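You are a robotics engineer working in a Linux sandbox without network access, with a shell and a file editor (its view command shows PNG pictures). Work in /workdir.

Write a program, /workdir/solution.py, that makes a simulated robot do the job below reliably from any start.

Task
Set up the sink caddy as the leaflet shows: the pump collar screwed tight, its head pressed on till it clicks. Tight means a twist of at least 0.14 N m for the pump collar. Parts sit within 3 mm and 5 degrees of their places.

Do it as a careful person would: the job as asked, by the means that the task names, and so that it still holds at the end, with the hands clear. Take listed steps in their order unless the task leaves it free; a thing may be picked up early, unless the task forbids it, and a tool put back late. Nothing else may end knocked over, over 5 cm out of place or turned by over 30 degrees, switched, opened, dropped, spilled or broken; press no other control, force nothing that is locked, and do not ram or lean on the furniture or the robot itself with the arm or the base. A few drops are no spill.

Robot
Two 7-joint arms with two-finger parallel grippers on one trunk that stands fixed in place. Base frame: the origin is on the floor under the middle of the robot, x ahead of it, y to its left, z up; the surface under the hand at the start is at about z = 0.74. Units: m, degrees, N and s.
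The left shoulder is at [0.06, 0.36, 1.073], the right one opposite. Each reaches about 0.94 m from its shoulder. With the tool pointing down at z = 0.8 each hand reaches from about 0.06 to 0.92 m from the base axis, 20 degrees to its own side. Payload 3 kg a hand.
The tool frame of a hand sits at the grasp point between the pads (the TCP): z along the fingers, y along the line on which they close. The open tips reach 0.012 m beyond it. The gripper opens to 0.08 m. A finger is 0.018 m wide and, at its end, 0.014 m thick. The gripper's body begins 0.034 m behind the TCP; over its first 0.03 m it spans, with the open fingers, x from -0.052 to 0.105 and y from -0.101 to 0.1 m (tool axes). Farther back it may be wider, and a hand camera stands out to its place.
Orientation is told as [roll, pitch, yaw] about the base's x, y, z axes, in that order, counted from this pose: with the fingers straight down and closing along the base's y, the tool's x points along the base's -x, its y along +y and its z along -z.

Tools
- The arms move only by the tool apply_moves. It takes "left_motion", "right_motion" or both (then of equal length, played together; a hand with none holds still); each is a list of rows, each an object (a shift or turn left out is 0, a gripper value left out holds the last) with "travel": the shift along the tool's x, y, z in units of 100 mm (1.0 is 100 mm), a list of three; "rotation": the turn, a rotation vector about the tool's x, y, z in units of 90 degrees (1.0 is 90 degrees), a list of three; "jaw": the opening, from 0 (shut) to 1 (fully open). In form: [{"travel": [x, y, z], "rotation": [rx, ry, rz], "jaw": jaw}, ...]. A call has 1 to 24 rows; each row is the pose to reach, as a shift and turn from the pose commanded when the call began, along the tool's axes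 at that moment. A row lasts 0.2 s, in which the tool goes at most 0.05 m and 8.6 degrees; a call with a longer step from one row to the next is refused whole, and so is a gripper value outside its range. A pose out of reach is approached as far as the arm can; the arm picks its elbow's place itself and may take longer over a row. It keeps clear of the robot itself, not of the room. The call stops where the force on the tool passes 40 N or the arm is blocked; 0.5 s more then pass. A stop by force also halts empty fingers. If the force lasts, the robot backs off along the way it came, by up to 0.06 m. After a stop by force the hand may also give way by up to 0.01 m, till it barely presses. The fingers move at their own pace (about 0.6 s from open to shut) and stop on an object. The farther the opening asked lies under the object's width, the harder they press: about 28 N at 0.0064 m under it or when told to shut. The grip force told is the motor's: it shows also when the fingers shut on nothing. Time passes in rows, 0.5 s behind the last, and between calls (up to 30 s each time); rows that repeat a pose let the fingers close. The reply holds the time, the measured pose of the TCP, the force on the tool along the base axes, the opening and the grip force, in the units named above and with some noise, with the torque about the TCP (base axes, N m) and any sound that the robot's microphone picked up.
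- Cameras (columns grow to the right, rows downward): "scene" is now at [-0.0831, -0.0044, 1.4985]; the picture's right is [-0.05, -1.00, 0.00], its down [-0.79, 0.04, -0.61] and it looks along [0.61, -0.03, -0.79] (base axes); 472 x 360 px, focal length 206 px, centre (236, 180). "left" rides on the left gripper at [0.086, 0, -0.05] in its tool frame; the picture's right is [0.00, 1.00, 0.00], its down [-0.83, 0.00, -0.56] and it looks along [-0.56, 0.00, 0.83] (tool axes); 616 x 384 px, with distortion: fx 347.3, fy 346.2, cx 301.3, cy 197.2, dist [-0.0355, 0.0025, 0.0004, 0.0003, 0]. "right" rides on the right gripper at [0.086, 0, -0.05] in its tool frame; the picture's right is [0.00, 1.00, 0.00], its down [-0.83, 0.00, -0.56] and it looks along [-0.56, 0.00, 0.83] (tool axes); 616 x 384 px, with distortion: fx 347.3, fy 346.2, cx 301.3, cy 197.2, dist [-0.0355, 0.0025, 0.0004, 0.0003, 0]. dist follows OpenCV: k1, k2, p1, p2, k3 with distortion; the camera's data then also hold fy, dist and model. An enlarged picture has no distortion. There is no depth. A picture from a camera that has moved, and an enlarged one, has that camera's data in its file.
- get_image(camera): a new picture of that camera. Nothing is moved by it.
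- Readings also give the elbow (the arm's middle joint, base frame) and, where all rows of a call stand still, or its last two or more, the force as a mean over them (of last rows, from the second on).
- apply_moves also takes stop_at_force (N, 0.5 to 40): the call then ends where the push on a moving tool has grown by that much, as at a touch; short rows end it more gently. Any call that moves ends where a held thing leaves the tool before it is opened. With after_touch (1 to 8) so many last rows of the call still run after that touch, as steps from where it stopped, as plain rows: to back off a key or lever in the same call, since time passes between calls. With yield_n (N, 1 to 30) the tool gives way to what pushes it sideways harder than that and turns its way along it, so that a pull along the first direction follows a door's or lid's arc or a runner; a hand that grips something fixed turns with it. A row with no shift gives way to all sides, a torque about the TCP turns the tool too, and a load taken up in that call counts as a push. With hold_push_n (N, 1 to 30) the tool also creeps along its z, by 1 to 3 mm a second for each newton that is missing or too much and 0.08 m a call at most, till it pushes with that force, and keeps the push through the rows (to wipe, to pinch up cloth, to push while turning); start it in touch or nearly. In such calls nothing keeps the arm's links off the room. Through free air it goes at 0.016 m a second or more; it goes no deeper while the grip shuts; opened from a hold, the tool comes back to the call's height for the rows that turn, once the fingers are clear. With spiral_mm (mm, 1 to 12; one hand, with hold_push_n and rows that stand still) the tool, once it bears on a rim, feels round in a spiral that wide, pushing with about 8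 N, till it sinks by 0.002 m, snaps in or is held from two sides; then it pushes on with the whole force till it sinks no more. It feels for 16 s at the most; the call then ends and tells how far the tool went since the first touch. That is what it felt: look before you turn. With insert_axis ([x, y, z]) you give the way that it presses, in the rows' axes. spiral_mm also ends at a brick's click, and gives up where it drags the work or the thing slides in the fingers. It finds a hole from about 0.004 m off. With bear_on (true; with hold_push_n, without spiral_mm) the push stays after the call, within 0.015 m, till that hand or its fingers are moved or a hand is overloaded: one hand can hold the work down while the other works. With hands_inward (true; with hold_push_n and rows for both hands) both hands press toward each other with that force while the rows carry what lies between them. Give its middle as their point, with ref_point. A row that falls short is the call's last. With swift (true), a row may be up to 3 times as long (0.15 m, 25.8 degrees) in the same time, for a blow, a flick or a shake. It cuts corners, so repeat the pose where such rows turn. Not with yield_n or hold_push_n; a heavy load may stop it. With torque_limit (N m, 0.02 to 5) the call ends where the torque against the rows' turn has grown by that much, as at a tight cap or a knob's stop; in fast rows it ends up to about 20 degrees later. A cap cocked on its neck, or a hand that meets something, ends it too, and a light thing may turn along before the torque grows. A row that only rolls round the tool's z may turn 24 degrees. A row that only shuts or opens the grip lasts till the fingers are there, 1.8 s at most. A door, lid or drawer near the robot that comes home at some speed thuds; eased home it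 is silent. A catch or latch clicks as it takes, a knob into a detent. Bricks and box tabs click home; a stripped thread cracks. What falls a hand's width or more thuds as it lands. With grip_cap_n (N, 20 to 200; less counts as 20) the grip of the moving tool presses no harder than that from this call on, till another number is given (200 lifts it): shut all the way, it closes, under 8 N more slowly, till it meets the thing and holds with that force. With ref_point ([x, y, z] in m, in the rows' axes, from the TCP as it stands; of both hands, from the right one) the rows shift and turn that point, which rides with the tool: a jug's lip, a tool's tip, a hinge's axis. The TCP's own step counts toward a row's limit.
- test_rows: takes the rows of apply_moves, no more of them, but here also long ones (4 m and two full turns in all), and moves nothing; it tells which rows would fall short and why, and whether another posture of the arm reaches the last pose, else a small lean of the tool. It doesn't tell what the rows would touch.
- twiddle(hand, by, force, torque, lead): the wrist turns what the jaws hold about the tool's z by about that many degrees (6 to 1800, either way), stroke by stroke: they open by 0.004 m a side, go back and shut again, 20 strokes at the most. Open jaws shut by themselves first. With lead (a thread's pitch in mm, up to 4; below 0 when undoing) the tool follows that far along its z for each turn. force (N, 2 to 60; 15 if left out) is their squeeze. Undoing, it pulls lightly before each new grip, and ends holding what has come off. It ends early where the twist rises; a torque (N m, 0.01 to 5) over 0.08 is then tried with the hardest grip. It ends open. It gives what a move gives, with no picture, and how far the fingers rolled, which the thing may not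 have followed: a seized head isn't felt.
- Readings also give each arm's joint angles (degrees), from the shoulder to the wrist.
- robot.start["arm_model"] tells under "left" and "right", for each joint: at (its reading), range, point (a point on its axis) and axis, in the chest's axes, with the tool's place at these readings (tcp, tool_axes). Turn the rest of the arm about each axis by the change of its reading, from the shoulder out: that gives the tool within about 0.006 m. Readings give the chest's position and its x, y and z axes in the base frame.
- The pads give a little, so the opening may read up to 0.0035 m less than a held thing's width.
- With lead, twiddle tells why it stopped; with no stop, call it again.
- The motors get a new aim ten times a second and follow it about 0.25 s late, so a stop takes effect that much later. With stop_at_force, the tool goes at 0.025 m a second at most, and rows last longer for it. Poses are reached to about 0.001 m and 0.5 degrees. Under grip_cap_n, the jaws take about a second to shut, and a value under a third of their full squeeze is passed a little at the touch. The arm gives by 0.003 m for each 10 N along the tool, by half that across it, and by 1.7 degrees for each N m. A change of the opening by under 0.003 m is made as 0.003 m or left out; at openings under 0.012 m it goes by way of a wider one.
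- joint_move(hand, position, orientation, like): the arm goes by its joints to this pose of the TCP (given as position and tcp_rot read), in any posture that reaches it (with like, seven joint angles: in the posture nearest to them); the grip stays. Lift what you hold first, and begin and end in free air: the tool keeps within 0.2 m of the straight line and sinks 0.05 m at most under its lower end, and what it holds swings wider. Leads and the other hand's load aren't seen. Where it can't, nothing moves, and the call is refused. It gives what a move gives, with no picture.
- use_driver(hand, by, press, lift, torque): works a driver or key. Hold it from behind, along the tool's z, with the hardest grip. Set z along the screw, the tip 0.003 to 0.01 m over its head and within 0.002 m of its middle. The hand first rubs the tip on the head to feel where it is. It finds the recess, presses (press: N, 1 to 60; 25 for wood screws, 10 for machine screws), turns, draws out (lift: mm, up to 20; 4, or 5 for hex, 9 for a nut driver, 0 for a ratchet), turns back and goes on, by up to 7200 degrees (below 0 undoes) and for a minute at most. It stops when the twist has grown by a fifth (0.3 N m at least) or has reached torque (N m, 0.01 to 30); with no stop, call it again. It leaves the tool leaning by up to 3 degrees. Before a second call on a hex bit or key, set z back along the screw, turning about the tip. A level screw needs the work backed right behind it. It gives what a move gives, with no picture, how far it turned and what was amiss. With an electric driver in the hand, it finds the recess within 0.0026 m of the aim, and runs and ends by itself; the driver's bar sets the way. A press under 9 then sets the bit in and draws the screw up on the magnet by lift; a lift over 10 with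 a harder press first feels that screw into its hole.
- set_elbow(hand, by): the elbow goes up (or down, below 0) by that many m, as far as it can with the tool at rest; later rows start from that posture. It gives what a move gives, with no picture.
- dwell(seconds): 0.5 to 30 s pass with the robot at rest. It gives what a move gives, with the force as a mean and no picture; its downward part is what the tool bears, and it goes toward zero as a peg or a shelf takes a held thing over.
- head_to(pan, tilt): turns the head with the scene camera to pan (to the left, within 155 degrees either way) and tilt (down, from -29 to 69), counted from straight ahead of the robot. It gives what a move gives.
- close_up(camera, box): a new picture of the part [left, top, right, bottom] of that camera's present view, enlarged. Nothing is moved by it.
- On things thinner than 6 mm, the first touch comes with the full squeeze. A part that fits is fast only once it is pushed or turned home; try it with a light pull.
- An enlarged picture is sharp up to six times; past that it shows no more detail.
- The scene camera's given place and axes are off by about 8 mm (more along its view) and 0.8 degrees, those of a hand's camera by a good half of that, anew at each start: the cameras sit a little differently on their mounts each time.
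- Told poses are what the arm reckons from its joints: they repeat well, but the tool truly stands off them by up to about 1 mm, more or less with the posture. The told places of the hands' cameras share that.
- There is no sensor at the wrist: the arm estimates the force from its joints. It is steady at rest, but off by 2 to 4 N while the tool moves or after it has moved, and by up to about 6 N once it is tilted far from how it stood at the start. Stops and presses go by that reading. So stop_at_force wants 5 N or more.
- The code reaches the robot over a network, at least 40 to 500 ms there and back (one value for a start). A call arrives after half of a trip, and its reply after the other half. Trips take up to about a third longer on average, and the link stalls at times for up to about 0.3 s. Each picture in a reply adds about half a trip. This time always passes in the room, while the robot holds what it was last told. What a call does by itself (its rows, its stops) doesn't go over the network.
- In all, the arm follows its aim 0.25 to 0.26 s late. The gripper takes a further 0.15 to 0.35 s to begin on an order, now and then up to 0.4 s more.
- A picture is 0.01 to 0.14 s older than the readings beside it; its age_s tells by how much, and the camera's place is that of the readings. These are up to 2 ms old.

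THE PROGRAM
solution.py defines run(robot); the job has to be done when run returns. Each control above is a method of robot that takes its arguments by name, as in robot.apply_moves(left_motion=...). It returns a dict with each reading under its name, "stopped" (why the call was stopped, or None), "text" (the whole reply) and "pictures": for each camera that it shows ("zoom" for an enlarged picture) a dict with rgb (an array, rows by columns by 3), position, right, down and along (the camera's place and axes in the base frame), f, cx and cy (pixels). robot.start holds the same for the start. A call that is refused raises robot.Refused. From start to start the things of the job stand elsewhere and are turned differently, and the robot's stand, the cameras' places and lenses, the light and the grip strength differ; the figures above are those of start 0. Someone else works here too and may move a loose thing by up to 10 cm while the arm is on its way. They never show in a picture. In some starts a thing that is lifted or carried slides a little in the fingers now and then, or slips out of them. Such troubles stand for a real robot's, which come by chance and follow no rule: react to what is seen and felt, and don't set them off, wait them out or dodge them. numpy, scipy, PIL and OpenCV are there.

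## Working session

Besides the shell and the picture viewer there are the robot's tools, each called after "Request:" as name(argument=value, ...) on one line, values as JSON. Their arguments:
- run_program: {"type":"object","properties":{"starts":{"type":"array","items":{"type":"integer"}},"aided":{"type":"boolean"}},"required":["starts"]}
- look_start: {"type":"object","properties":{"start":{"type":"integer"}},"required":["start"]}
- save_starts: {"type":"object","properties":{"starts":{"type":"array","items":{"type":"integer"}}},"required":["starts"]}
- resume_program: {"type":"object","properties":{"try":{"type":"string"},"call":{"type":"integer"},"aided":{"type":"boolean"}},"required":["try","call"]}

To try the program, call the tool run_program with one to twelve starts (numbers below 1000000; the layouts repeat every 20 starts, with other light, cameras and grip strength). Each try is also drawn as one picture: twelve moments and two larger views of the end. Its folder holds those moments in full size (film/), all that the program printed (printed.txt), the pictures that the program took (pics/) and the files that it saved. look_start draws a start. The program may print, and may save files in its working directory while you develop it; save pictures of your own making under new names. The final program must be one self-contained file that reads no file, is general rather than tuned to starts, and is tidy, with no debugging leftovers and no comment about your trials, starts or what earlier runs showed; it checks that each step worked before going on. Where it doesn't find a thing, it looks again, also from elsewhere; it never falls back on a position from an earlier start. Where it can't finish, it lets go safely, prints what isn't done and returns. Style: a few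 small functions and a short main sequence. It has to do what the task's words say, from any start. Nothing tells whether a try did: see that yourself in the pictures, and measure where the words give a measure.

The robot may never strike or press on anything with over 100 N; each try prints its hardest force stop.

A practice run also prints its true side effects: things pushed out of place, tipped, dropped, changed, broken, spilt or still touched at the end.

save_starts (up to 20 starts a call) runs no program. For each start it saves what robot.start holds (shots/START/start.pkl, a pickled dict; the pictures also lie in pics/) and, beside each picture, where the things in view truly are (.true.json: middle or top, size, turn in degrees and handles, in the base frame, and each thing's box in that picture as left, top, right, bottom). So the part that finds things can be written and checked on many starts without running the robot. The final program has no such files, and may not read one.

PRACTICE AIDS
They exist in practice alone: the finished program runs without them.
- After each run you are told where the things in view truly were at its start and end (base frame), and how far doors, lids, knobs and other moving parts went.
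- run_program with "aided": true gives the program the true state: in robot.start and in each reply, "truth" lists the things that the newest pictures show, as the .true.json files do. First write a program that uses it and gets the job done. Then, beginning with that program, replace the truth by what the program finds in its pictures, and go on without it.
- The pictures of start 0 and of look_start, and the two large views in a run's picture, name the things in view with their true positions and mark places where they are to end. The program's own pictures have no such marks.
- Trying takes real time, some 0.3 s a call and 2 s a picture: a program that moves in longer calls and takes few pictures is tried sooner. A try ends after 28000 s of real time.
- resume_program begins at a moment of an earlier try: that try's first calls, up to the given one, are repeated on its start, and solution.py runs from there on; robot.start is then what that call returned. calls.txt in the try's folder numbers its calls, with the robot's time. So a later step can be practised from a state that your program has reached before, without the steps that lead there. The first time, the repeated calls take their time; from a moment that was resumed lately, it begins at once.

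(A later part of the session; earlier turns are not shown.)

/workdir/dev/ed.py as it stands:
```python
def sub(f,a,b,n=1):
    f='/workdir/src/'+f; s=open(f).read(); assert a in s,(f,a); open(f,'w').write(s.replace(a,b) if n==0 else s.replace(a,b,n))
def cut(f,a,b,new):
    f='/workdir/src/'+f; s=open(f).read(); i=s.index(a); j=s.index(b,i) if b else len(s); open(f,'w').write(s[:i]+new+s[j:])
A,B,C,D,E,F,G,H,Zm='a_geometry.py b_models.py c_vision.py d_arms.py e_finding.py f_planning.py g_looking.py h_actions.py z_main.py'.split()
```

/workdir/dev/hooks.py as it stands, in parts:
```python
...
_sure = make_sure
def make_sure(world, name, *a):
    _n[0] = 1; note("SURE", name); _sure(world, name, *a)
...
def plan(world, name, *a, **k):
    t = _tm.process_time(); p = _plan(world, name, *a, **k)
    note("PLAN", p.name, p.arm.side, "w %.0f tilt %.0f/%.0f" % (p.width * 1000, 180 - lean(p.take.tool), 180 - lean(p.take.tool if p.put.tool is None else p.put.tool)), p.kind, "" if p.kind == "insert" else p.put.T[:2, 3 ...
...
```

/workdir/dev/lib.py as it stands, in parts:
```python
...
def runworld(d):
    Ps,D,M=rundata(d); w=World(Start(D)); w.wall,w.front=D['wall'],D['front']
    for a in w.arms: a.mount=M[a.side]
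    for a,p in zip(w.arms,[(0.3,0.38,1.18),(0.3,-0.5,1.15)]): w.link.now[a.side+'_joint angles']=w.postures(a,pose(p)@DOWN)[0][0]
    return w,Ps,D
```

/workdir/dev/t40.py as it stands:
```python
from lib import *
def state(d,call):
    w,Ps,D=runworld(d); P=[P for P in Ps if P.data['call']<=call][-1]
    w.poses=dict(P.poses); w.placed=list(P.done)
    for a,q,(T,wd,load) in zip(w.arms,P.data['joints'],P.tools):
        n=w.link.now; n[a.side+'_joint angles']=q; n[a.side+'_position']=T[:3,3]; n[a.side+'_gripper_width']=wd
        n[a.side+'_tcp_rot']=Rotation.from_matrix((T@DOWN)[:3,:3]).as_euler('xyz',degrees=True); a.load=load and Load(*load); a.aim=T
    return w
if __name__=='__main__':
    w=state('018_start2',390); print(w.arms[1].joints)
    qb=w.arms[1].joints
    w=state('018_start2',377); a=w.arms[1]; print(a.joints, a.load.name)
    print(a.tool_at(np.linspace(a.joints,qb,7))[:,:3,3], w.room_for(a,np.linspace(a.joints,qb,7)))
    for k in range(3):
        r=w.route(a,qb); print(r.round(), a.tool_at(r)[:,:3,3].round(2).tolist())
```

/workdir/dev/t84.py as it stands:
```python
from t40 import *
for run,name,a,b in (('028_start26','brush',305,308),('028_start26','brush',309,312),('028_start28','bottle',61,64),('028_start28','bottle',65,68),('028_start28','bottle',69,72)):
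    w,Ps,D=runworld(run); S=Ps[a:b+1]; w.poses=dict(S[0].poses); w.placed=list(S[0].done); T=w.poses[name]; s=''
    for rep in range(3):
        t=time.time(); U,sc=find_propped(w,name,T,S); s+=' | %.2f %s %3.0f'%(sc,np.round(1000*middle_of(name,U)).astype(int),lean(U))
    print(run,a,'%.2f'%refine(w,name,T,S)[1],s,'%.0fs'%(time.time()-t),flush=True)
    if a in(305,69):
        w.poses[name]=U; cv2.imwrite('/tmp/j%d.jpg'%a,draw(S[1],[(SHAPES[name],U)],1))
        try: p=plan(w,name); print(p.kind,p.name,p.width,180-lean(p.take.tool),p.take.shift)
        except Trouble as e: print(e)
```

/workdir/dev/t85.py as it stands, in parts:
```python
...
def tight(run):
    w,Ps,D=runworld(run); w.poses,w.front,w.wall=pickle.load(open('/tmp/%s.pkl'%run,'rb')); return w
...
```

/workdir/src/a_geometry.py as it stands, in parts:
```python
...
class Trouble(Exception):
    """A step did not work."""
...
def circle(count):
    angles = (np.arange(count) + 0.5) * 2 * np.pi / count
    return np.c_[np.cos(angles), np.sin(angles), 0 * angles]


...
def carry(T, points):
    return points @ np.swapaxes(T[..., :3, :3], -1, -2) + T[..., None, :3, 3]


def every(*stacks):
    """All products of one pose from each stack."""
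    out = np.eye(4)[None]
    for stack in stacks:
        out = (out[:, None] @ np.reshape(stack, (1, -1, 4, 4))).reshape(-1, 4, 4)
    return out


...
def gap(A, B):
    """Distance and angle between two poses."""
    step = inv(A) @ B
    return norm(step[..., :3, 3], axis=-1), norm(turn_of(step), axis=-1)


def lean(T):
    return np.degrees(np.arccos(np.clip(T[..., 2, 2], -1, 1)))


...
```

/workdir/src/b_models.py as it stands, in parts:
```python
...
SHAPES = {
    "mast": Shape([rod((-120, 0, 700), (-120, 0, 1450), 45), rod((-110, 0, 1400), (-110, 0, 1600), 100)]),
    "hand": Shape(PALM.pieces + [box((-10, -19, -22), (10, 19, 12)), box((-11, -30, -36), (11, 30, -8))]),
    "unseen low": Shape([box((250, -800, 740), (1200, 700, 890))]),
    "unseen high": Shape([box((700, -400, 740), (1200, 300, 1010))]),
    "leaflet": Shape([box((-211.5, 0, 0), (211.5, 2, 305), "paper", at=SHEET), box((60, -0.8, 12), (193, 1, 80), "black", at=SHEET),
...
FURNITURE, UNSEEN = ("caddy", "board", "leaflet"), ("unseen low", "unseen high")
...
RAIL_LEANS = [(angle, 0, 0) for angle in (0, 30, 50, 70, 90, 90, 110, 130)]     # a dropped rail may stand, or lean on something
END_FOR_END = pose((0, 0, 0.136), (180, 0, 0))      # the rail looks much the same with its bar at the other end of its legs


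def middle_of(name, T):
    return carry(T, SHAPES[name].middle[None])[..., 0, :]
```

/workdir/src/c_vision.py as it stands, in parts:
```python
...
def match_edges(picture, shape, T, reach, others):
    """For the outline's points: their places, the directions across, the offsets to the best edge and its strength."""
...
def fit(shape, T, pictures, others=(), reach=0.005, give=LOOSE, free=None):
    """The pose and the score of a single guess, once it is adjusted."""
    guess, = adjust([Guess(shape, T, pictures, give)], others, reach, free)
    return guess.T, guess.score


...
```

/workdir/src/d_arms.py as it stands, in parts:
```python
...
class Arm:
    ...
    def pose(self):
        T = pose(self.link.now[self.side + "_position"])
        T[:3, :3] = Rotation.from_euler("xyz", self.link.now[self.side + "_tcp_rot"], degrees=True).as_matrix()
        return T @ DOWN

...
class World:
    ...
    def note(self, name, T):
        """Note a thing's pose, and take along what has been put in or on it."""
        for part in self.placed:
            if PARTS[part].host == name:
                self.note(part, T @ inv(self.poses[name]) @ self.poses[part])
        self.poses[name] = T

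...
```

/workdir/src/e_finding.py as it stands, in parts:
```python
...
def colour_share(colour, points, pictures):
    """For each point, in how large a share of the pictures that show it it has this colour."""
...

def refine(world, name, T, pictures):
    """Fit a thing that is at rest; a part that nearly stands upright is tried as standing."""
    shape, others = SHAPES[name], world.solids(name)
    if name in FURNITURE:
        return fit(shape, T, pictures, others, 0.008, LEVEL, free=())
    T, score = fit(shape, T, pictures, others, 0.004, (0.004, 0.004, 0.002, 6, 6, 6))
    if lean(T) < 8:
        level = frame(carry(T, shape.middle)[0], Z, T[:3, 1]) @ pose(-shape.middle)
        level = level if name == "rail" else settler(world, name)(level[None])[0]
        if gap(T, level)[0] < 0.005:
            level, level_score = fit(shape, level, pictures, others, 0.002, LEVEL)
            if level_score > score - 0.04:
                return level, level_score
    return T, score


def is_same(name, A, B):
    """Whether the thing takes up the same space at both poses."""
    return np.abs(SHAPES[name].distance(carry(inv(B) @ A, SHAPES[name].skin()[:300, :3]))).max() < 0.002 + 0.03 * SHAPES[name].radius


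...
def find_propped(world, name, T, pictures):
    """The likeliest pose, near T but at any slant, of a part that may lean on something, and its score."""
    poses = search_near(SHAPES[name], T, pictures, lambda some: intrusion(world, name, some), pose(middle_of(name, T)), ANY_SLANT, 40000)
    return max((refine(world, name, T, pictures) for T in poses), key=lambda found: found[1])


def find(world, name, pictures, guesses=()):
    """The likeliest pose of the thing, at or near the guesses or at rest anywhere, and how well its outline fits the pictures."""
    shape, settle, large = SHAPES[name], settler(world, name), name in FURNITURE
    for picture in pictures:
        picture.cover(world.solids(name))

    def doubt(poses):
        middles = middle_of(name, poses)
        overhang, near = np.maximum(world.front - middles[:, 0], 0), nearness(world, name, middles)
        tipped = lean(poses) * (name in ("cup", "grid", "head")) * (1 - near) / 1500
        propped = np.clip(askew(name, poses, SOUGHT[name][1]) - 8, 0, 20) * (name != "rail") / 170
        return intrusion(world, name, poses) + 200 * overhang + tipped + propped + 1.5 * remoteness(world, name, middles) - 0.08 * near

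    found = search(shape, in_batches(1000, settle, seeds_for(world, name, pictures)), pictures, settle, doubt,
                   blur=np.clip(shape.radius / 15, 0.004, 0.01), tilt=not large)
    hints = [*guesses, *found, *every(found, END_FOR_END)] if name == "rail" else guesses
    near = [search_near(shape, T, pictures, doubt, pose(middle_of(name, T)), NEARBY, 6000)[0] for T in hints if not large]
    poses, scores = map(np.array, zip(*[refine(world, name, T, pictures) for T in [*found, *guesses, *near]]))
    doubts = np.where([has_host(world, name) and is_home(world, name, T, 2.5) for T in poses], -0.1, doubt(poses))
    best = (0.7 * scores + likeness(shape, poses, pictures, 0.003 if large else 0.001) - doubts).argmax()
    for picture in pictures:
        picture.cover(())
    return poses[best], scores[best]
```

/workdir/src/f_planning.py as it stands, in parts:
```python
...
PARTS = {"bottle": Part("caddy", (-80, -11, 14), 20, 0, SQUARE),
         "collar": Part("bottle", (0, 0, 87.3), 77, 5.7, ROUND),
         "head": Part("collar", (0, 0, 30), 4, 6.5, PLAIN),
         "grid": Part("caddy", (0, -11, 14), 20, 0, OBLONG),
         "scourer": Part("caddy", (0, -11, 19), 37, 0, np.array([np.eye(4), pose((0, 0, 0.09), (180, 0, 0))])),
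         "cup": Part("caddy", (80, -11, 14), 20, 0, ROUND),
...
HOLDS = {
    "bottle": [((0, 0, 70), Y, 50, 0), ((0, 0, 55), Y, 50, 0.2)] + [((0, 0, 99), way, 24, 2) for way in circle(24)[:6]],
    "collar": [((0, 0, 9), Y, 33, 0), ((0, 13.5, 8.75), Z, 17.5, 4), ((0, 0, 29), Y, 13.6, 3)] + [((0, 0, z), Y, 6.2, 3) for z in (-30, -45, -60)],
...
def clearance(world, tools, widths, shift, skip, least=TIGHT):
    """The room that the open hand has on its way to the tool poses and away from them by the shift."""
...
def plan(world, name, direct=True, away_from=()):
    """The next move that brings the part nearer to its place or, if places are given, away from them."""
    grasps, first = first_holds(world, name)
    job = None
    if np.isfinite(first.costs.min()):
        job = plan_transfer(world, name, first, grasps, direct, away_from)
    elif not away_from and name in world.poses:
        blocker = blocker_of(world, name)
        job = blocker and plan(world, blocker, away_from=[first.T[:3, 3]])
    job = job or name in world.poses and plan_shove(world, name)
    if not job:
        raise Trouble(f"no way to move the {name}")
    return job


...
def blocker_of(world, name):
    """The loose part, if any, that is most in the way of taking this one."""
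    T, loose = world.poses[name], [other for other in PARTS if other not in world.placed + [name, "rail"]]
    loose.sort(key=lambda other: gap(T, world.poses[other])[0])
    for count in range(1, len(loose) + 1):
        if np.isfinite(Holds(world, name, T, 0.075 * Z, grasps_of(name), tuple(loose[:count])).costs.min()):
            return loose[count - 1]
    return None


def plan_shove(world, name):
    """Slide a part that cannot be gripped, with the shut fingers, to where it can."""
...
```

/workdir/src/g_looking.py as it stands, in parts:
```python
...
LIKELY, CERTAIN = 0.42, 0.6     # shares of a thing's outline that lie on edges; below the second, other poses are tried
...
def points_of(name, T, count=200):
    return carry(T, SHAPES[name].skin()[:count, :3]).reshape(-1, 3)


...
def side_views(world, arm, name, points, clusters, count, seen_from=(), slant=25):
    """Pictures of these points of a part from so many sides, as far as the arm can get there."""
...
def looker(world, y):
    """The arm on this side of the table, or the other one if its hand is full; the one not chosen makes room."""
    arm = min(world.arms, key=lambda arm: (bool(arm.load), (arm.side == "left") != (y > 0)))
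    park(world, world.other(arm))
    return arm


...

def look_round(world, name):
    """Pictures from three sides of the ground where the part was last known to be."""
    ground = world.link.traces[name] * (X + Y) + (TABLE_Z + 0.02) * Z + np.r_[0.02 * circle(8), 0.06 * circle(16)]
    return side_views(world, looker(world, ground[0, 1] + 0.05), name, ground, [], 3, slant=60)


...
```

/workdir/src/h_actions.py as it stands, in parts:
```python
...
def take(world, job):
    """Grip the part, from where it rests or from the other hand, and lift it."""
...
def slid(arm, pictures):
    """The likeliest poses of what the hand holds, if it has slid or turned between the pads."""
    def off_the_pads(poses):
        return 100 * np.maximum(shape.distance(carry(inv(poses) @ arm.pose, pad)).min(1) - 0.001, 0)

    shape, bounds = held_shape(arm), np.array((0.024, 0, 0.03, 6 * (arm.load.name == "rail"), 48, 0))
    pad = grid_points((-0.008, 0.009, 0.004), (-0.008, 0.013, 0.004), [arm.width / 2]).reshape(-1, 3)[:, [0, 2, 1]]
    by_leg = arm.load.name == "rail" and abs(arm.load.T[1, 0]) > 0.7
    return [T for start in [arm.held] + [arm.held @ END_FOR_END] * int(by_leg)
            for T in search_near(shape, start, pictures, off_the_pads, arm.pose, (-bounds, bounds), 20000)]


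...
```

```bash
cd /workdir/dev && export OPENBLAS_NUM_THREADS=1 && python3 - <<'E'
from ed import *
sub(F,'''"bottle": [((0, 0, 70), Y, 50, 0), ((0, 0, 55), Y, 50, 0.2)] + [((0, 0, 99), way, 24, 2) for way in circle(24)[:6]],''',
'''"bottle": [((0, 0, 70), Y, 50, 0), ((0, 0, 55), Y, 50, 0.2), ((0, 0, 35), Y, 50, 1), ((0, 0, 12), Y, 50, 2.5)]
    + [((x, 0, z), Y, 50, 3) for x in (-14, 14) for z in (12, 42, 72)] + [((0, 0, 99), way, 24, 2) for way in circle(24)[:6]],''')
sub(B,'''END_FOR_END = pose((0, 0, 0.136), (180, 0, 0))      # the rail looks much the same with its bar at the other end of its legs
''','''END_FOR_END = {"rail": pose((0, 0, 0.136), (180, 0, 0)), "bottle": pose((0, 0, 0.085), (180, 0, 0))}     # these look much the same turned so
''')
sub(E,'*every(found, END_FOR_END)]','*every(found, END_FOR_END[name])]')
sub(H,'arm.held @ END_FOR_END]','arm.held @ END_FOR_END["rail"]]')
sub(E,'''    return max((refine(world, name, T, pictures) for T in poses), key=lambda found: found[1])
''','''    T, score = max((refine(world, name, T, pictures) for T in poses), key=lambda found: found[1])
    return max((T, score), refine(world, name, T @ END_FOR_END.get(name, np.eye(4)), pictures), key=lambda found: found[1])
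''')
cut(G,'def make_sure','def look_round','''def second_guess(world, name, T, score, close, pictures):
    """A better pose, if there is one, for a thing that fits the close pictures only so well at T."""
    other, other_score = find(world, name, close if score > LIKELY else pictures, [T])
    if name in PARTS and name != "rail":
        propped, propped_score = find_propped(world, name, T, close)
        if propped_score > max(max(score, other_score) + 0.1, LIKELY):
            return propped
    return other


def make_sure(world, name, pictures=()):
    """Measure a thing from close by; in doubt, search those pictures and the given ones for it."""
    for enough in LIKELY - np.array((0, 0.03, 0.06)):
        T = world.poses[name]
        points = points_of(name, T)
        close = side_views(world, looker(world, T[1, 3] + 0.05), name, points, [points], 2, slant=60)
        if close:
            pictures = [*pictures, *close]
            T, score = refine(world, name, T, close)
            world.note(name, T if score > CERTAIN else second_guess(world, name, T, score, close, pictures))
            if score > enough and is_same(name, T, world.poses[name]):
                world.link.traces[name], world.missed[name] = middle_of(name, T), 0
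                return world.unsure.discard(name)
    world.missed[name] += 1
    raise Trouble(f"the {name} was not found")


''')
E
sed -i "s/T=w.poses\[name\]; s=''/[w.poses.pop(n,None) for n in UNSEEN]; T=w.poses[name]; s=''/" t84.py
python3 t84.py > o1.txt 2>&1 &
cat > t86.py <<'E'
from t85 import *
for run in ('028_start29','028_start38'):
    w=tight(run); name='bottle'; T=w.poses[name]
    for rep in range(2):
        t=time.time()
        try: p=plan(w,name); print(p.kind,p.name,p.width,180-lean(p.take.tool),(inv(T)@p.take.tool)[:3,3],clearance(w,p.take.tool[None],p.width,p.take.shift,(name,)),time.time()-t)
        except Trouble as e: print(e)
E
python3 t86.py; wait; cat o1.txt
```

```text
no way to move the bottle
no way to move the bottle
set down bottle 0.05 15.668070850293873 [-0.     0.     0.035] [0.012] 31.570006608963013
set down bottle 0.05 15.668070850293873 [-0.     0.     0.035] [0.012] 30.713632345199585
028_start26 305 0.14  | 0.49 [ 507 -213  813]  40 | 0.49 [ 507 -213  813]  40 | 0.48 [ 507 -213  813]  40 6s
insert brush 0.03 10.424498715195767 [0.    0.    0.075]
028_start26 309 0.21  | 0.51 [ 507 -213  813]  38 | 0.52 [ 507 -213  813]  38 | 0.52 [ 507 -213  813]  38 5s
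028_start28 61 0.28  | 0.71 [ 497 -160  791] 115 | 0.71 [ 497 -160  791] 115 | 0.71 [ 497 -160  791] 115 3s
028_start28 65 0.37  | 0.66 [ 499 -173  798]  64 | 0.66 [ 497 -161  792] 115 | 0.67 [ 497 -161  792] 115 3s
028_start28 69 0.46  | 0.70 [ 499 -173  798]  64 | 0.70 [ 499 -173  797]  64 | 0.70 [ 499 -173  798]  64 3s
insert bottle 0.05 34.2265091213595 [0.    0.    0.075]
```

```bash
cd /workdir/dev && export OPENBLAS_NUM_THREADS=1 && python3 - <<'E'
from ed import *
sub(B,'''END_FOR_END = {"rail": pose((0, 0, 0.136), (180, 0, 0)), "bottle": pose((0, 0, 0.085), (180, 0, 0))}     # these look much the same turned so
''','''END_FOR_END = pose((0, 0, 0.136), (180, 0, 0))      # the rail looks much the same with its bar at the other end of its legs
''')
sub(E,'END_FOR_END[name])]','END_FOR_END)]')
sub(H,'END_FOR_END["rail"]]','END_FOR_END]')
sub(E,'''    T, score = max((refine(world, name, T, pictures) for T in poses), key=lambda found: found[1])
    return max((T, score), refine(world, name, T @ END_FOR_END.get(name, np.eye(4)), pictures), key=lambda found: found[1])
''','''    return max((refine(world, name, T, pictures) for T in poses), key=lambda found: found[1])
''')
sub(E,'''def refine(world''','''def neck_first(T, pictures):
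    """The pose of the bottle, or that pose turned end for end if the neck shows at the other end."""
    twins = np.array([T, T @ pose((0, 0, 0.085), (180, 0, 0))])
    return twins[(colour_share("amber", carry(twins, 0.009 * circle(12) + 0.096 * Z), pictures).mean(1) + (0.1, 0)).argmax()]


def refine(world''')
sub(E,'''    T, score = fit(shape, T, pictures, others, 0.004, (0.004, 0.004, 0.002, 6, 6, 6))
''','''    if name == "bottle" and lean(T) > 20:
        T = neck_first(T, pictures)
    T, score = fit(shape, T, pictures, others, 0.004, (0.004, 0.004, 0.002, 6, 6, 6))
''')
sub(F,'''        job = blocker and plan(world, blocker, away_from=[first.T[:3, 3]])
''','''        job = blocker == "rail" and plan_shove(world, name) or blocker and plan(world, blocker, away_from=[first.T[:3, 3]])
''')
sub(F,'''    """The loose part, if any, that is most in the way of taking this one."""
    T, loose = world.poses[name], [other for other in PARTS if other not in world.placed + [name, "rail"]]
    loose.sort(key=lambda other: gap(T, world.poses[other])[0])''','''    """The loose part, if any, that is most in the way of taking this one; the rail only if no other will do."""
    T, loose = world.poses[name], [other for other in PARTS if other not in world.placed + [name]]
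    loose.sort(key=lambda other: (other == "rail", gap(T, world.poses[other])[0]))''')
E
python3 t84.py > o1.txt 2>&1 &
cat > t86.py <<'E'
from t85 import *
for run in ('028_start29',):
    w=tight(run); name='bottle'; T=w.poses[name]
    for rep in range(4):
        t=time.time()
        try: p=plan(w,name); print(p.kind,p.name,p.width,180-lean(p.take.tool),p.put.T[:3,3],lean(p.put.T),time.time()-t); w.poses[p.name]=p.put.T
        except Trouble as e: print(e); break
        if p.kind=='insert': break
E
python3 t86.py; wait; cat o1.txt
cat > t87.py <<'E'
from t40 import *
for run,a,b in (('028_start28',61,64),('028_start28',65,68),('028_start28',69,72),('028_start29',61,64),('028_start38',61,64),('028_start38',91,94),('028_start38',51,60),('028_start29',51,60)):
    w,Ps,D=runworld(run); S=Ps[a:b+1]; w.poses=dict(Ps[a].poses); [w.poses.pop(n,None) for n in UNSEEN]
    T=w.poses['bottle'] if a>60 else Ps[61].poses['bottle']
    if run.endswith('28'): T=find_propped(w,'bottle',T,S)[0]
    twins = np.array([T, T @ pose((0, 0, 0.085), (180, 0, 0))])
    print(run,a,lean(T),colour_share("amber", carry(twins, 0.009 * circle(12) + 0.096 * Z), S).mean(1))
E
python3 t87.py
```

```text
set down rail 0.008 30.0173041117545 [ 0.491  -0.4132  0.742 ] 29.99999999999993 18.21441888809204
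insert bottle 0.05 29.597968342079582 [ 0.6748 -0.0294  0.7541] 0.0 10.094800472259521
028_start26 305 0.14  | 0.49 [ 507 -213  813]  40 | 0.48 [ 507 -213  813]  40 | 0.49 [ 507 -213  813]  40 5s
insert brush 0.03 10.482325646868816 [0.    0.    0.075]
028_start26 309 0.21  | 0.51 [ 507 -213  813]  38 | 0.51 [ 507 -213  813]  38 | 0.52 [ 507 -213  813]  38 4s
028_start28 61 0.28  | 0.71 [ 497 -160  791] 115 | 0.71 [ 497 -160  791] 115 | 0.71 [ 497 -160  791] 115 3s
028_start28 65 0.37  | 0.67 [ 499 -174  799]  64 | 0.66 [ 499 -173  798]  64 | 0.58 [ 499 -171  796]  68 3s
028_start28 69 0.46  | 0.69 [ 497 -161  792] 115 | 0.69 [ 497 -161  791] 115 | 0.70 [ 497 -161  791] 115 3s
set down bottle 0.05 10.25056824454532 [0.    0.    0.075]
028_start28 61 115.08009817997683 [0.8526 0.6395]
028_start28 65 64.18215346838188 [0.7806 0.4441]
028_start28 69 115.06393944759085 [0.7151 0.747 ]
028_start29 61 89.89205715332734 [0.5797 0.2892]
028_start38 61 88.55490474680683 [0.7847 0.3657]
028_start38 91 90.20716062997526 [0.7186 0.4553]
028_start38 51 88.55490474680683 [0.7654 0.4596]
028_start29 51 89.89205715332734 [0.6457 0.4454]
```

```bash
cd /workdir/dev && export OPENBLAS_NUM_THREADS=1 && python3 - <<'E'
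from ed import *
cut(E,'def neck_first','def refine','''def neck_support(T, pictures, others):
    """How much the edges in the pictures speak for, or against, the neck of a bottle at T."""
    found = [match_edges(picture, SHAPES["bottle"], T, 0.003, others) for picture in pictures]
    points, _, offsets, strengths = map(np.concatenate, zip(*found))
    return (strengths * np.exp(-(offsets / 0.0012) ** 2) - 0.35)[carry(inv(T), points)[:, 2] > 0.088].sum()


''')
sub(E,'''    if name == "bottle" and lean(T) > 20:
        T = neck_first(T, pictures)
    T, score = fit(shape, T, pictures, others, 0.004, (0.004, 0.004, 0.002, 6, 6, 6))
''','''    T, score = fit(shape, T, pictures, others, 0.004, (0.004, 0.004, 0.002, 6, 6, 6))
    if name == "bottle" and lean(T) > 20:
        T = max(T, T @ END_FOR_END[name], key=lambda twin: neck_support(twin, pictures, others) + 5 * (twin is T))
''')
sub(B,'''END_FOR_END = pose((0, 0, 0.136), (180, 0, 0))      # the rail looks much the same with its bar at the other end of its legs
''','''END_FOR_END = {"rail": pose((0, 0, 0.136), (180, 0, 0)), "bottle": pose((0, 0, 0.085), (180, 0, 0))}     # so turned, they look much the same
''')
sub(E,'*every(found, END_FOR_END)]','*every(found, END_FOR_END[name])]')
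sub(H,'arm.held @ END_FOR_END]','arm.held @ END_FOR_END["rail"]]')
E
sed -i 's/    print(run,a,lean(T).*/    T=refine(w,"bottle",T,S)[0]; print(run,a,"%.0f"%lean(T),[round(neck_support(U,S,w.solids("bottle"))) for U in (T,T@END_FOR_END["bottle"])])/' t87.py; python3 t87.py
```

```text
028_start28 61 64 [202, -1]
028_start28 65 64 [125, -21]
028_start28 69 64 [183, 6]
028_start29 61 90 [46, -57]
028_start38 61 89 [119, -80]
028_start38 91 89 [138, -26]
028_start38 51 88 [18, -152]
028_start29 51 90 [151, -94]
```

```bash
cd /workdir; ls; wc -l src/*.py; cat build.sh; ls bak; ls runs | tail -20
```

```text
__pycache__
bak
build.sh
dev
m.png
pics
runs
shots
solution.py
src
start0
   277 src/a_geometry.py
    65 src/b_models.py
   278 src/c_vision.py
   368 src/d_arms.py
   166 src/e_finding.py
   348 src/f_planning.py
   219 src/g_looking.py
   329 src/h_actions.py
    98 src/z_main.py
  2148 total
#!/bin/sh
cd /workdir
if [ "$1" = final ]; then cat src/[a-z]_*.py > solution.py; else cat src/[a-y]_*.py ${1:-src/z_main.py} dev/hooks.py > solution.py; fi
python3 -m py_compile solution.py
src1
src10
src2
src3
src4
src5
src6
src7
src8
src9
027_start15
027_start16
027_start17
027_start18
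027_start19
027_start3
027_start4
027_start7
028_start20
028_start21
028_start22
028_start25
028_start26
028_start28
028_start29
028_start30
028_start31
028_start33
028_start34
028_start38
```

```bash
cd /workdir; cat src/a_geometry.py src/b_models.py
```

```text
"""Set up the sink caddy as its leaflet shows.

Every thing is a small solid model.  The models are found in the pictures by colour and outline, and the same models
serve to plan grasps and paths that touch nothing else.  Lengths are in metres (model sizes in mm), angles in degrees.
"""
import warnings
from collections import Counter, namedtuple
from contextlib import contextmanager, suppress
from functools import lru_cache
from itertools import product

import cv2
import numpy as np
from numpy.linalg import inv, norm
from scipy.sparse.csgraph import dijkstra
from scipy.spatial.transform import Rotation

X, Y, Z = np.eye(3)
TABLE_Z = 0.74
RANDOM = np.random.default_rng(0)


class Trouble(Exception):
    """A step did not work."""


class NoWay(Trouble):
    """An arm cannot get where it is wanted."""


class Refusal(Trouble):
    """The robot would not do what it was asked."""


MISHAPS = (Trouble, ArithmeticError, LookupError, ValueError, cv2.error)     # the others may come of a bad picture


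def in_batches(size, function, *stacks):
    """The function of the stacks, worked out for a few of their entries at a time."""
    return np.concatenate([function(*[stack[k:k + size] for stack in stacks]) for k in range(0, max(len(stacks[0]), 1), size)])


# ------------------------------------------------------------------ poses (4 x 4 matrices, or stacks of them)

def pose(place=(0, 0, 0), turn=(0, 0, 0)):
    """The pose with this place and this rotation vector."""
    place, turn = np.broadcast_arrays(np.array(place, float), np.array(turn, float))
    T = np.tile(np.eye(4), place.shape[:-1] + (1, 1))
    T[..., :3, :3] = Rotation.from_rotvec(np.radians(turn).reshape(-1, 3)).as_matrix().reshape(place.shape + (3,))
    T[..., :3, 3] = place
    return T


def turned(axis, angles):
    return pose(turn=np.multiply.outer(angles, axis))


def frame(place, z, y):
    """The pose at this place whose z axis is z and whose y axis is as near to y as can be."""
    z = unit(z)
    x = unit(np.cross(y, z))
    T = pose(np.asarray(place) + 0 * x)
    T[..., :3, :3] = np.stack(np.broadcast_arrays(x, np.cross(z, x), z), -1)
    return T


def circle(count):
    angles = (np.arange(count) + 0.5) * 2 * np.pi / count
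    return np.c_[np.cos(angles), np.sin(angles), 0 * angles]


def unit(v):
    return v / np.maximum(norm(v, axis=-1, keepdims=True), 1e-12)


def turn_of(T):
    R = T[..., :3, :3]
    return Rotation.from_matrix(R.reshape(-1, 3, 3)).as_rotvec(degrees=True).reshape(R.shape[:-1])


def carry(T, points):
    return points @ np.swapaxes(T[..., :3, :3], -1, -2) + T[..., None, :3, 3]


def every(*stacks):
    """All products of one pose from each stack."""
    out = np.eye(4)[None]
    for stack in stacks:
        out = (out[:, None] @ np.reshape(stack, (1, -1, 4, 4))).reshape(-1, 4, 4)
    return out


def between(A, B, shares):
    """Poses on the straight way from A to B."""
    step = inv(A) @ B
    return A @ pose(np.outer(shares, step[:3, 3]), np.outer(shares, turn_of(step)))


def gap(A, B):
    """Distance and angle between two poses."""
    step = inv(A) @ B
    return norm(step[..., :3, 3], axis=-1), norm(turn_of(step), axis=-1)


def lean(T):
    return np.degrees(np.arccos(np.clip(T[..., 2, 2], -1, 1)))


# ------------------------------------------------------------------ solid models

# Colours as log(red / green), log(green / blue) and log brightness, less the table's, and the tolerances of these.
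COLOURS = {"white": (-0.11, -0.22, 0.1, 0.06, 0.08, 0.45), "black": (-0.05, -0.2, -1.3, 0.15, 0.2, 0.45),
           "slate": (-0.14, -0.28, -0.75, 0.06, 0.08, 0.5), "steel": (-0.12, -0.24, -0.1, 0.07, 0.1, 0.6),
           "amber": (0.42, 0.38, -0.85, 0.15, 0.25, 0.5), "pink": (0.42, -0.11, -0.35, 0.12, 0.1, 0.5),
           "maroon": (0.42, -0.17, -0.95, 0.15, 0.1, 0.45), "walnut": (0.11, -0.05, -0.6, 0.07, 0.1, 0.35),
           "wood": (0.09, 0.15, -0.35, 0.06, 0.11, 0.45), "bristle": (-0.03, 0.05, -0.3, 0.05, 0.08, 0.5),
           "paper": (-0.11, -0.24, 0.05, 0.06, 0.08, 0.4), "chrome": (-0.03, -0.08, -0.3, 0.17, 0.28, 0.9),
           "table": (0, 0, 0, 0.05, 0.07, 0.45), None: (9, 9, 9, 1, 1, 1)}
VIEWS = np.array([(np.sqrt(1 - z * z) * np.cos(2.4 * k), np.sqrt(1 - z * z) * np.sin(2.4 * k), z)
                  for k, z in enumerate(np.linspace(-1, 1, 150))], np.float32)


def box(low, high, colour=None, bevel=0.0, at=np.eye(4)):
    low, high = np.array([low, high]) / 1000
    return dict(T=at @ pose((low + high) / 2), half=(high - low) / 2, slope=0.0, round=False,
                bevel=bevel / 1000, colour=colour)


def rod(a, b, radius, colour=None, bevel=0.0, end_radius=None):
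    """A cylinder or cone from a to b; a bare number stands for that height on the z axis."""
    a, b = [np.array(p if np.ndim(p) else (0, 0, p)) / 1000 for p in (a, b)]
    ra, rb, length = radius / 1000, (end_radius or radius) / 1000, norm(b - a)
    return dict(T=frame((a + b) / 2, b - a, (0.3, 0.8, 0.5)), half=np.array([ra + rb, ra + rb, length]) / 2,
                slope=(rb - ra) / length, round=True, bevel=bevel / 1000, colour=colour)


def lathe(profile, colour):
    """Cones along the z axis through these (height, radius) points."""
    return [rod(z0, z1, r0, colour, end_radius=r1) for (z0, r0), (z1, r1) in zip(profile, profile[1:])]


class Shape:
    """Boxes and rods joined, less the cuts, which are open upward.  Pieces without a colour have no outline."""

    def __init__(self, solids, cuts=(), gleams=False):
        self.gleams = gleams        # whether its chrome shows streaks of light along its z axis
        self.pieces, self.solids = list(solids) + list(cuts), len(solids)
        T, half, self.slope, self.round, self.bevel = [
            np.array([p[key] for p in self.pieces], np.float32) for key in ("T", "half", "slope", "round", "bevel")]
        self.into, self.core = inv(T)[:, :3].transpose(1, 0, 2), (half - self.bevel[:, None]).T
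        corners = carry(T, half[:, None] * (np.indices((2, 2, 2)).reshape(3, -1).T * 2 - 1))[:self.solids]
        self.low, self.high = corners.min((0, 1)), corners.max((0, 1))
        self.middle, self.radius = (self.low + self.high) / 2, norm(self.high - self.low) / 2
        self.memo = {}

    def piece_distances(self, points):
        local = self.into[..., :3] @ points.reshape(-1, 3).T.astype(np.float32) + self.into[..., 3:]
        q = np.abs(local) - self.core[..., None]
        k = self.round > 0
        radii = self.core[0, k, None] + self.slope[k, None] * np.clip(local[2, k], -self.core[2, k, None], self.core[2, k, None])
        q[0, k] = np.hypot(local[0, k], local[1, k]) - radii
        q[1, k] = -1
        q[2, self.solids:] = -local[2, self.solids:] - self.core[2, self.solids:, None]
        return np.sqrt((np.maximum(q, 0) ** 2).sum(0)) + np.minimum(q.max(0), 0) - self.bevel[:, None]

    def distance(self, points):
        """Signed distance of points from the surface."""
        def of(some):
            d = self.piece_distances(some)
            return np.maximum(d[:self.solids].min(0), -d[self.solids:].min(0, initial=1))
        return in_batches(20000, of, points.reshape(-1, 3)).reshape(points.shape[:-1])

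    def normals(self, points):
        return unit(np.stack([self.distance(points + e) - self.distance(points - e) for e in np.eye(3) * 2e-4], -1))

    def surface(self, step):
        """Points all over the surface, about a step apart."""
        if step not in self.memo:
            axes = [np.linspace(a - 0.6 * step, b + 0.6 * step, int((b - a) / step) + 3) for a, b in zip(self.low, self.high)]
            points = np.stack(np.meshgrid(*axes), -1).reshape(-1, 3)
            points = points[np.abs(self.distance(points) - 0.45 * step) < 0.6 * step]
            for _ in range(4):
                points = points - self.normals(points) * self.distance(points)[:, None]
            self.memo[step] = points[np.abs(self.distance(points)) < 5e-4].astype(np.float32)
        return self.memo[step]

    def skeleton(self):
        """Points, tangents and radii of the lines round which the outline can run."""
        if "skeleton" not in self.memo:
            step, lines = max(0.0015, self.radius / 50), []
            for piece in filter(lambda piece: piece["colour"], self.pieces):
                T, bevel = piece["T"], piece["bevel"]
                for points, tangents, radii in piece_lines(piece["half"] - bevel, piece["slope"], piece["round"], step):
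                    lines.append(np.c_[carry(T, points), (tangents + 0 * points) @ T[:3, :3].T, radii + bevel + 0 * points[:, 0]])
            lines = np.vstack(lines)
            ring = carry(frame(lines[:, :3], lines[:, 3:6], (0.3, 0.8, 0.5)), circle(24) * 5e-4)
            inside = (self.distance(ring) < 0).mean(1)
            self.memo["skeleton"] = lines[(lines[:, 6] > 0) | (np.abs(inside - 0.5) > 0.07) & (np.abs(inside - 0.5) < 0.45)]
        lines = self.memo["skeleton"]
        return lines[:, :3], lines[:, 3:6], lines[:, 6:]

    def in_line(self, points, eye):
        """Whether the shape comes near any line from a point to the eye."""
        rays = unit(eye - points)
        return (norm(np.cross(self.middle - points, rays), axis=1) < self.radius).any()

    def blocks(self, points, eye, depth=2e-4):
        """Whether the shape stands between each point and the eye."""
        rays = unit(eye - points)
        middle = ((self.middle - points) * rays).sum(1)
        first = np.maximum(middle - self.radius, 0.001)
        last = np.minimum(middle + self.radius, norm(eye - points, axis=1))
        near = (last > first) & (norm(points + middle[:, None] * rays - self.middle, axis=1) < self.radius)
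        along = first[near, None] + (last - first)[near, None] * np.linspace(0, 1, 28) ** 2
        hit = np.zeros(len(points), bool)
        hit[near] = self.distance(points[near, None] + along[..., None] * rays[near, None]).min(1, initial=1) < -depth
        return hit

    def outline(self, eye):
        """Points and tangents of the edges and the silhouette that are seen from the eye."""
        points, tangents, radii = self.skeleton()
        out, thick = unit(np.cross(tangents, eye - points)) * radii, radii[:, 0] > 0
        points, tangents = np.r_[points + out, (points - out)[thick]], np.r_[tangents, tangents[thick]]
        keep = (np.abs(self.distance(points)) < 2e-4) & (norm(np.cross(tangents, unit(eye - points)), axis=1) > 0.3)
        points, tangents = points[keep], tangents[keep]
        keep = ~self.blocks(points, eye)
        return points[keep], tangents[keep]

    def hulls(self):
        """Sets of points that enclose the solid pieces; of a slab that others may lie on, only the sides."""
        corners, rims = np.indices((2, 2, 2)).reshape(3, -1).T * 2 - 1, np.r_[circle(12) + Z, circle(12) - Z]
        for piece in self.pieces[:self.solids]:
            if piece["colour"] == "walnut":
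                for side in (X, -X, Y, -Y):
                    face = corners[corners @ side > 0] * piece["half"]
                    yield carry(piece["T"], np.r_[face + 0.003 * side, face - 0.004 * side])
            else:
                yield carry(piece["T"], (rims if piece["round"] else corners) * (piece["half"] + 0.001 + piece["half"].max() / 50))

    def skin(self):
        """Points of the surface in no order, each with its colour, that colour's tolerance and its normal."""
        if "skin" not in self.memo:
            points = RANDOM.permutation(self.surface(max(0.0015, self.radius / 25)))
            colours = [COLOURS[self.pieces[k]["colour"]] for k in np.abs(self.piece_distances(points)).argmin(0)]
            self.memo["skin"] = np.c_[points, colours, self.normals(points)]
        return self.memo["skin"]

    def templates(self, views):
        """A table with, at least for these VIEWS, samples of the outline (point, tangent) and of the skin."""
        table, skin = self.memo.setdefault("templates", np.zeros((len(VIEWS), 96, 15), np.float32)), self.skin()
        for view in np.unique(views[table[views, 0, -1] == 0]):
            eye = self.middle + 0.45 * VIEWS[view]
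            facing = skin[skin[:, 9:] @ VIEWS[view] > RANDOM.uniform(0.2, 1, len(skin))][:250]
            facing = facing[~self.blocks(facing[:, :3], eye)]
            gleams = facing[np.isclose(facing[:, 3:9], COLOURS["chrome"]).all(1) & (np.abs(facing[:, 11]) < 0.1), :3][:50 * self.gleams]
            lines = np.r_[np.hstack(self.outline(eye)), np.c_[gleams, 0 * gleams + Z]]
            table[view] = np.c_[np.resize(RANDOM.permutation(lines), (96, 6)), np.resize(facing[:, :9], (96, 9))] + 1e-9
        return table


def piece_lines(core, slope, is_round, step):
    """The edges of a box, or the rims and the axis of a rod, as (points, tangents, radii)."""
    def span(half):
        count = int(2 * half / step)
        return (np.arange(count) + 0.5) / max(count, 1) * 2 * half - half

    if is_round:
        yield np.outer(span(core[2]), Z), Z, core[0] + slope * span(core[2])
        for z in (-core[2], core[2]):
            radius = core[0] + slope * z
            spokes = circle(int(2 * np.pi * radius / step) + 6)
            yield spokes * radius + z * Z, np.cross(Z, spokes), 0.0
    else:
        for axis in range(3):
            for signs in ((0, 1, 1), (0, 1, -1), (0, -1, 1), (0, -1, -1)):
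                yield np.outer(span(core[axis]), np.eye(3)[axis]) + core * np.roll(signs, axis), np.eye(3)[axis], 0.0



# ------------------------------------------------------------------ the things (origins at the bottom middle)

PALM = Shape([box((-20, -102, -70), (20, 102, -34), bevel=3), box((-26, -103, -125), (26, 103, -60), bevel=5),
              box((-53, -17, -80), (-20, 17, -43)), box((71, -14, -81), (109, 14, -46), bevel=8),
              rod((25, 0, -93), (85, 0, -68), 8), rod(-150, -100, 45), box((-40, -89, -150), (40, 89, -107), bevel=10)])
FINGER = Shape([box((-9, 0, -8), (9, 14.5, 12)), box((-10, 5, -22), (10, 21, -8)), box((-11, 10, -36), (11, 26, -20))])

TIPS = Shape([box((8, 49.5 * side - 2.25 + 2.25 * side, -6), (9, 49.5 * side + 2.25 + 2.25 * side, 9.5), "white") for side in (-1, 1)]
             + [box((7, 44 * side - 5.5, -6), (8, 44 * side + 5.5, 9.5), "black") for side in (-1, 1)])


@lru_cache
def sponge(thick=1.0, wide=1.0):
    """The scourer, squeezed to these shares of its thickness and width."""
    return Shape([box((a * thick, -34 * wide, 0), (b * thick, 34 * wide, 90), colour, 2.3 * min(thick, wide))
                  for a, b, colour in ((-15, 7.5, "pink"), (7.5, 15, "maroon"))])


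SHEET = pose((0, -0.0965, 0), (-30, 0, 0))
RAIL_PATH = [(x * side, 0, z) for side in (-1, 1) for x, z in ((90, 0), (90, 116), (87.3, 126), (80, 133.3), (70, 136))[::-side]]
SHAPES = {
    "mast": Shape([rod((-120, 0, 700), (-120, 0, 1450), 45), rod((-110, 0, 1400), (-110, 0, 1600), 100)]),
    "hand": Shape(PALM.pieces + [box((-10, -19, -22), (10, 19, 12)), box((-11, -30, -36), (11, 30, -8))]),
    "unseen low": Shape([box((250, -800, 740), (1200, 700, 890))]),
    "unseen high": Shape([box((700, -400, 740), (1200, 300, 1010))]),
    "leaflet": Shape([box((-211.5, 0, 0), (211.5, 2, 305), "paper", at=SHEET), box((60, -0.8, 12), (193, 1, 80), "black", at=SHEET),
                      box((-208, -20, 0), (208, 95, 110)), box((-208, 2, 20), (208, 30, 300), at=SHEET), box((-208, 30, 0), (208, 95, 250))]),
    "board": Shape([box((-200, -90, 0), (200, 90, 12), "walnut", 1), rod((60, 30, 12), (60, 30, 98), 11.5, "wood")]
                   + [box((x - 12, 58, 12), (x + 12, 82, 31), "wood") for x in (-170, 10)],
                   [rod((60, 30, 80), (60, 30, 98), 8, "black")] + [rod((x, 70, 12), (x, 70, 31), 4.6, "black") for x in (-170, 10)]),
    "caddy": Shape([box((-125, -65, 0), (125, 65, 34), "slate")],
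                   [box((-106, -37, 14), (-54, 15, 34), "slate"), box((-20.3, -56.3, 14), (20.3, 34.3, 34), "slate"),
                    rod((80, -11, 14), (80, -11, 34), 28, "slate")] + [rod((x, 50, 14), (x, 50, 34), 4.55, "slate") for x in (-90, 90)]),
    "bottle": Shape([box((-25, -25, 0), (25, 25, 85), "amber", 4), rod(84, 99, 12, "amber")], [rod(85, 99, 8.7, "black")]),
    "collar": Shape(lathe([(-70.8, 3.1), (-18, 3.1), (-10.3, 7), (1, 7)], "white")
                    + [rod(0, 17.5, 16.5, "black"), rod(17, 29.5, 6.8, "black"), rod(29, 40.2, 4, "black")]),
    "head": Shape([rod(0, 20.5, 12.4, "chrome"), rod(20.5, 22, 12.4, "steel", end_radius=11), box((-3.8, -42.3, 13), (3.8, -10, 20.3), "steel", 1.3)], gleams=True),
    "grid": Shape([box((-19, -44, 0), (19, 44, 5), "white")] + [box((-19, y - 1.5, 0), (19, y + 1.5, 42), "white") for y in (-42.5, 42.5)],
                  [box((-12, y - 2, 1), (12, y + 2, 5), "black") for y in range(-30, 31, 12)]),
    "scourer": sponge(),
    "cup": Shape([rod(0, 38, 27, "white")], [rod(5, 38, 23.8, "white")]),
    "brush": Shape(lathe([(0, 21.5), (28, 19.5)], "bristle")
                   + lathe([(28, 20), (31, 21.2), (38, 21.3), (43, 11), (56, 15), (68, 14.8), (76, 8.7)], "wood")),
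    "rail": Shape([rod(a, b, 4, "chrome") for a, b in zip(RAIL_PATH, RAIL_PATH[1:])]),
}

STANDING, ON_SIDE, UPENDED = [(0, 0, 0)], [(90, 0, 0), (-90, 0, 0), (0, 90, 0), (0, -90, 0)], [(180, 0, 0)]
FURNITURE, UNSEEN = ("caddy", "board", "leaflet"), ("unseen low", "unseen high")

# The colour by which each thing is sought, and the ways it may rest (as rotation vectors; the likelier, the more often).
SOUGHT = {"caddy": ("slate", STANDING), "board": ("walnut", STANDING), "leaflet": ("paper", STANDING),
          "rail": ("chrome", ON_SIDE[:1]), "scourer": ("pink", 3 * STANDING + ON_SIDE), "bottle": ("amber", STANDING + ON_SIDE[:1]),
          "cup": ("white", 3 * STANDING + ON_SIDE[:1] + UPENDED), "grid": ("white", 8 * STANDING + ON_SIDE + UPENDED),
          "brush": ("wood", STANDING + ON_SIDE[:1]), "collar": ("black", ON_SIDE[:1]),
          "head": ("steel", 4 * STANDING + [(9, 90, 9), (9, -90, -9)] + UPENDED)}
FACING = (-130, -50)        # the yaws at which the leaflet can be read from the robot's side
RAIL_STAND = pose((-0.08, 0.07, 0.012))      # where the board holds the rail
RAIL_LEANS = [(angle, 0, 0) for angle in (0, 30, 50, 70, 90, 90, 110, 130)]     # a dropped rail may stand, or lean on something
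END_FOR_END = {"rail": pose((0, 0, 0.136), (180, 0, 0)), "bottle": pose((0, 0, 0.085), (180, 0, 0))}     # so turned, they look much the same


def middle_of(name, T):
    return carry(T, SHAPES[name].middle[None])[..., 0, :]
```

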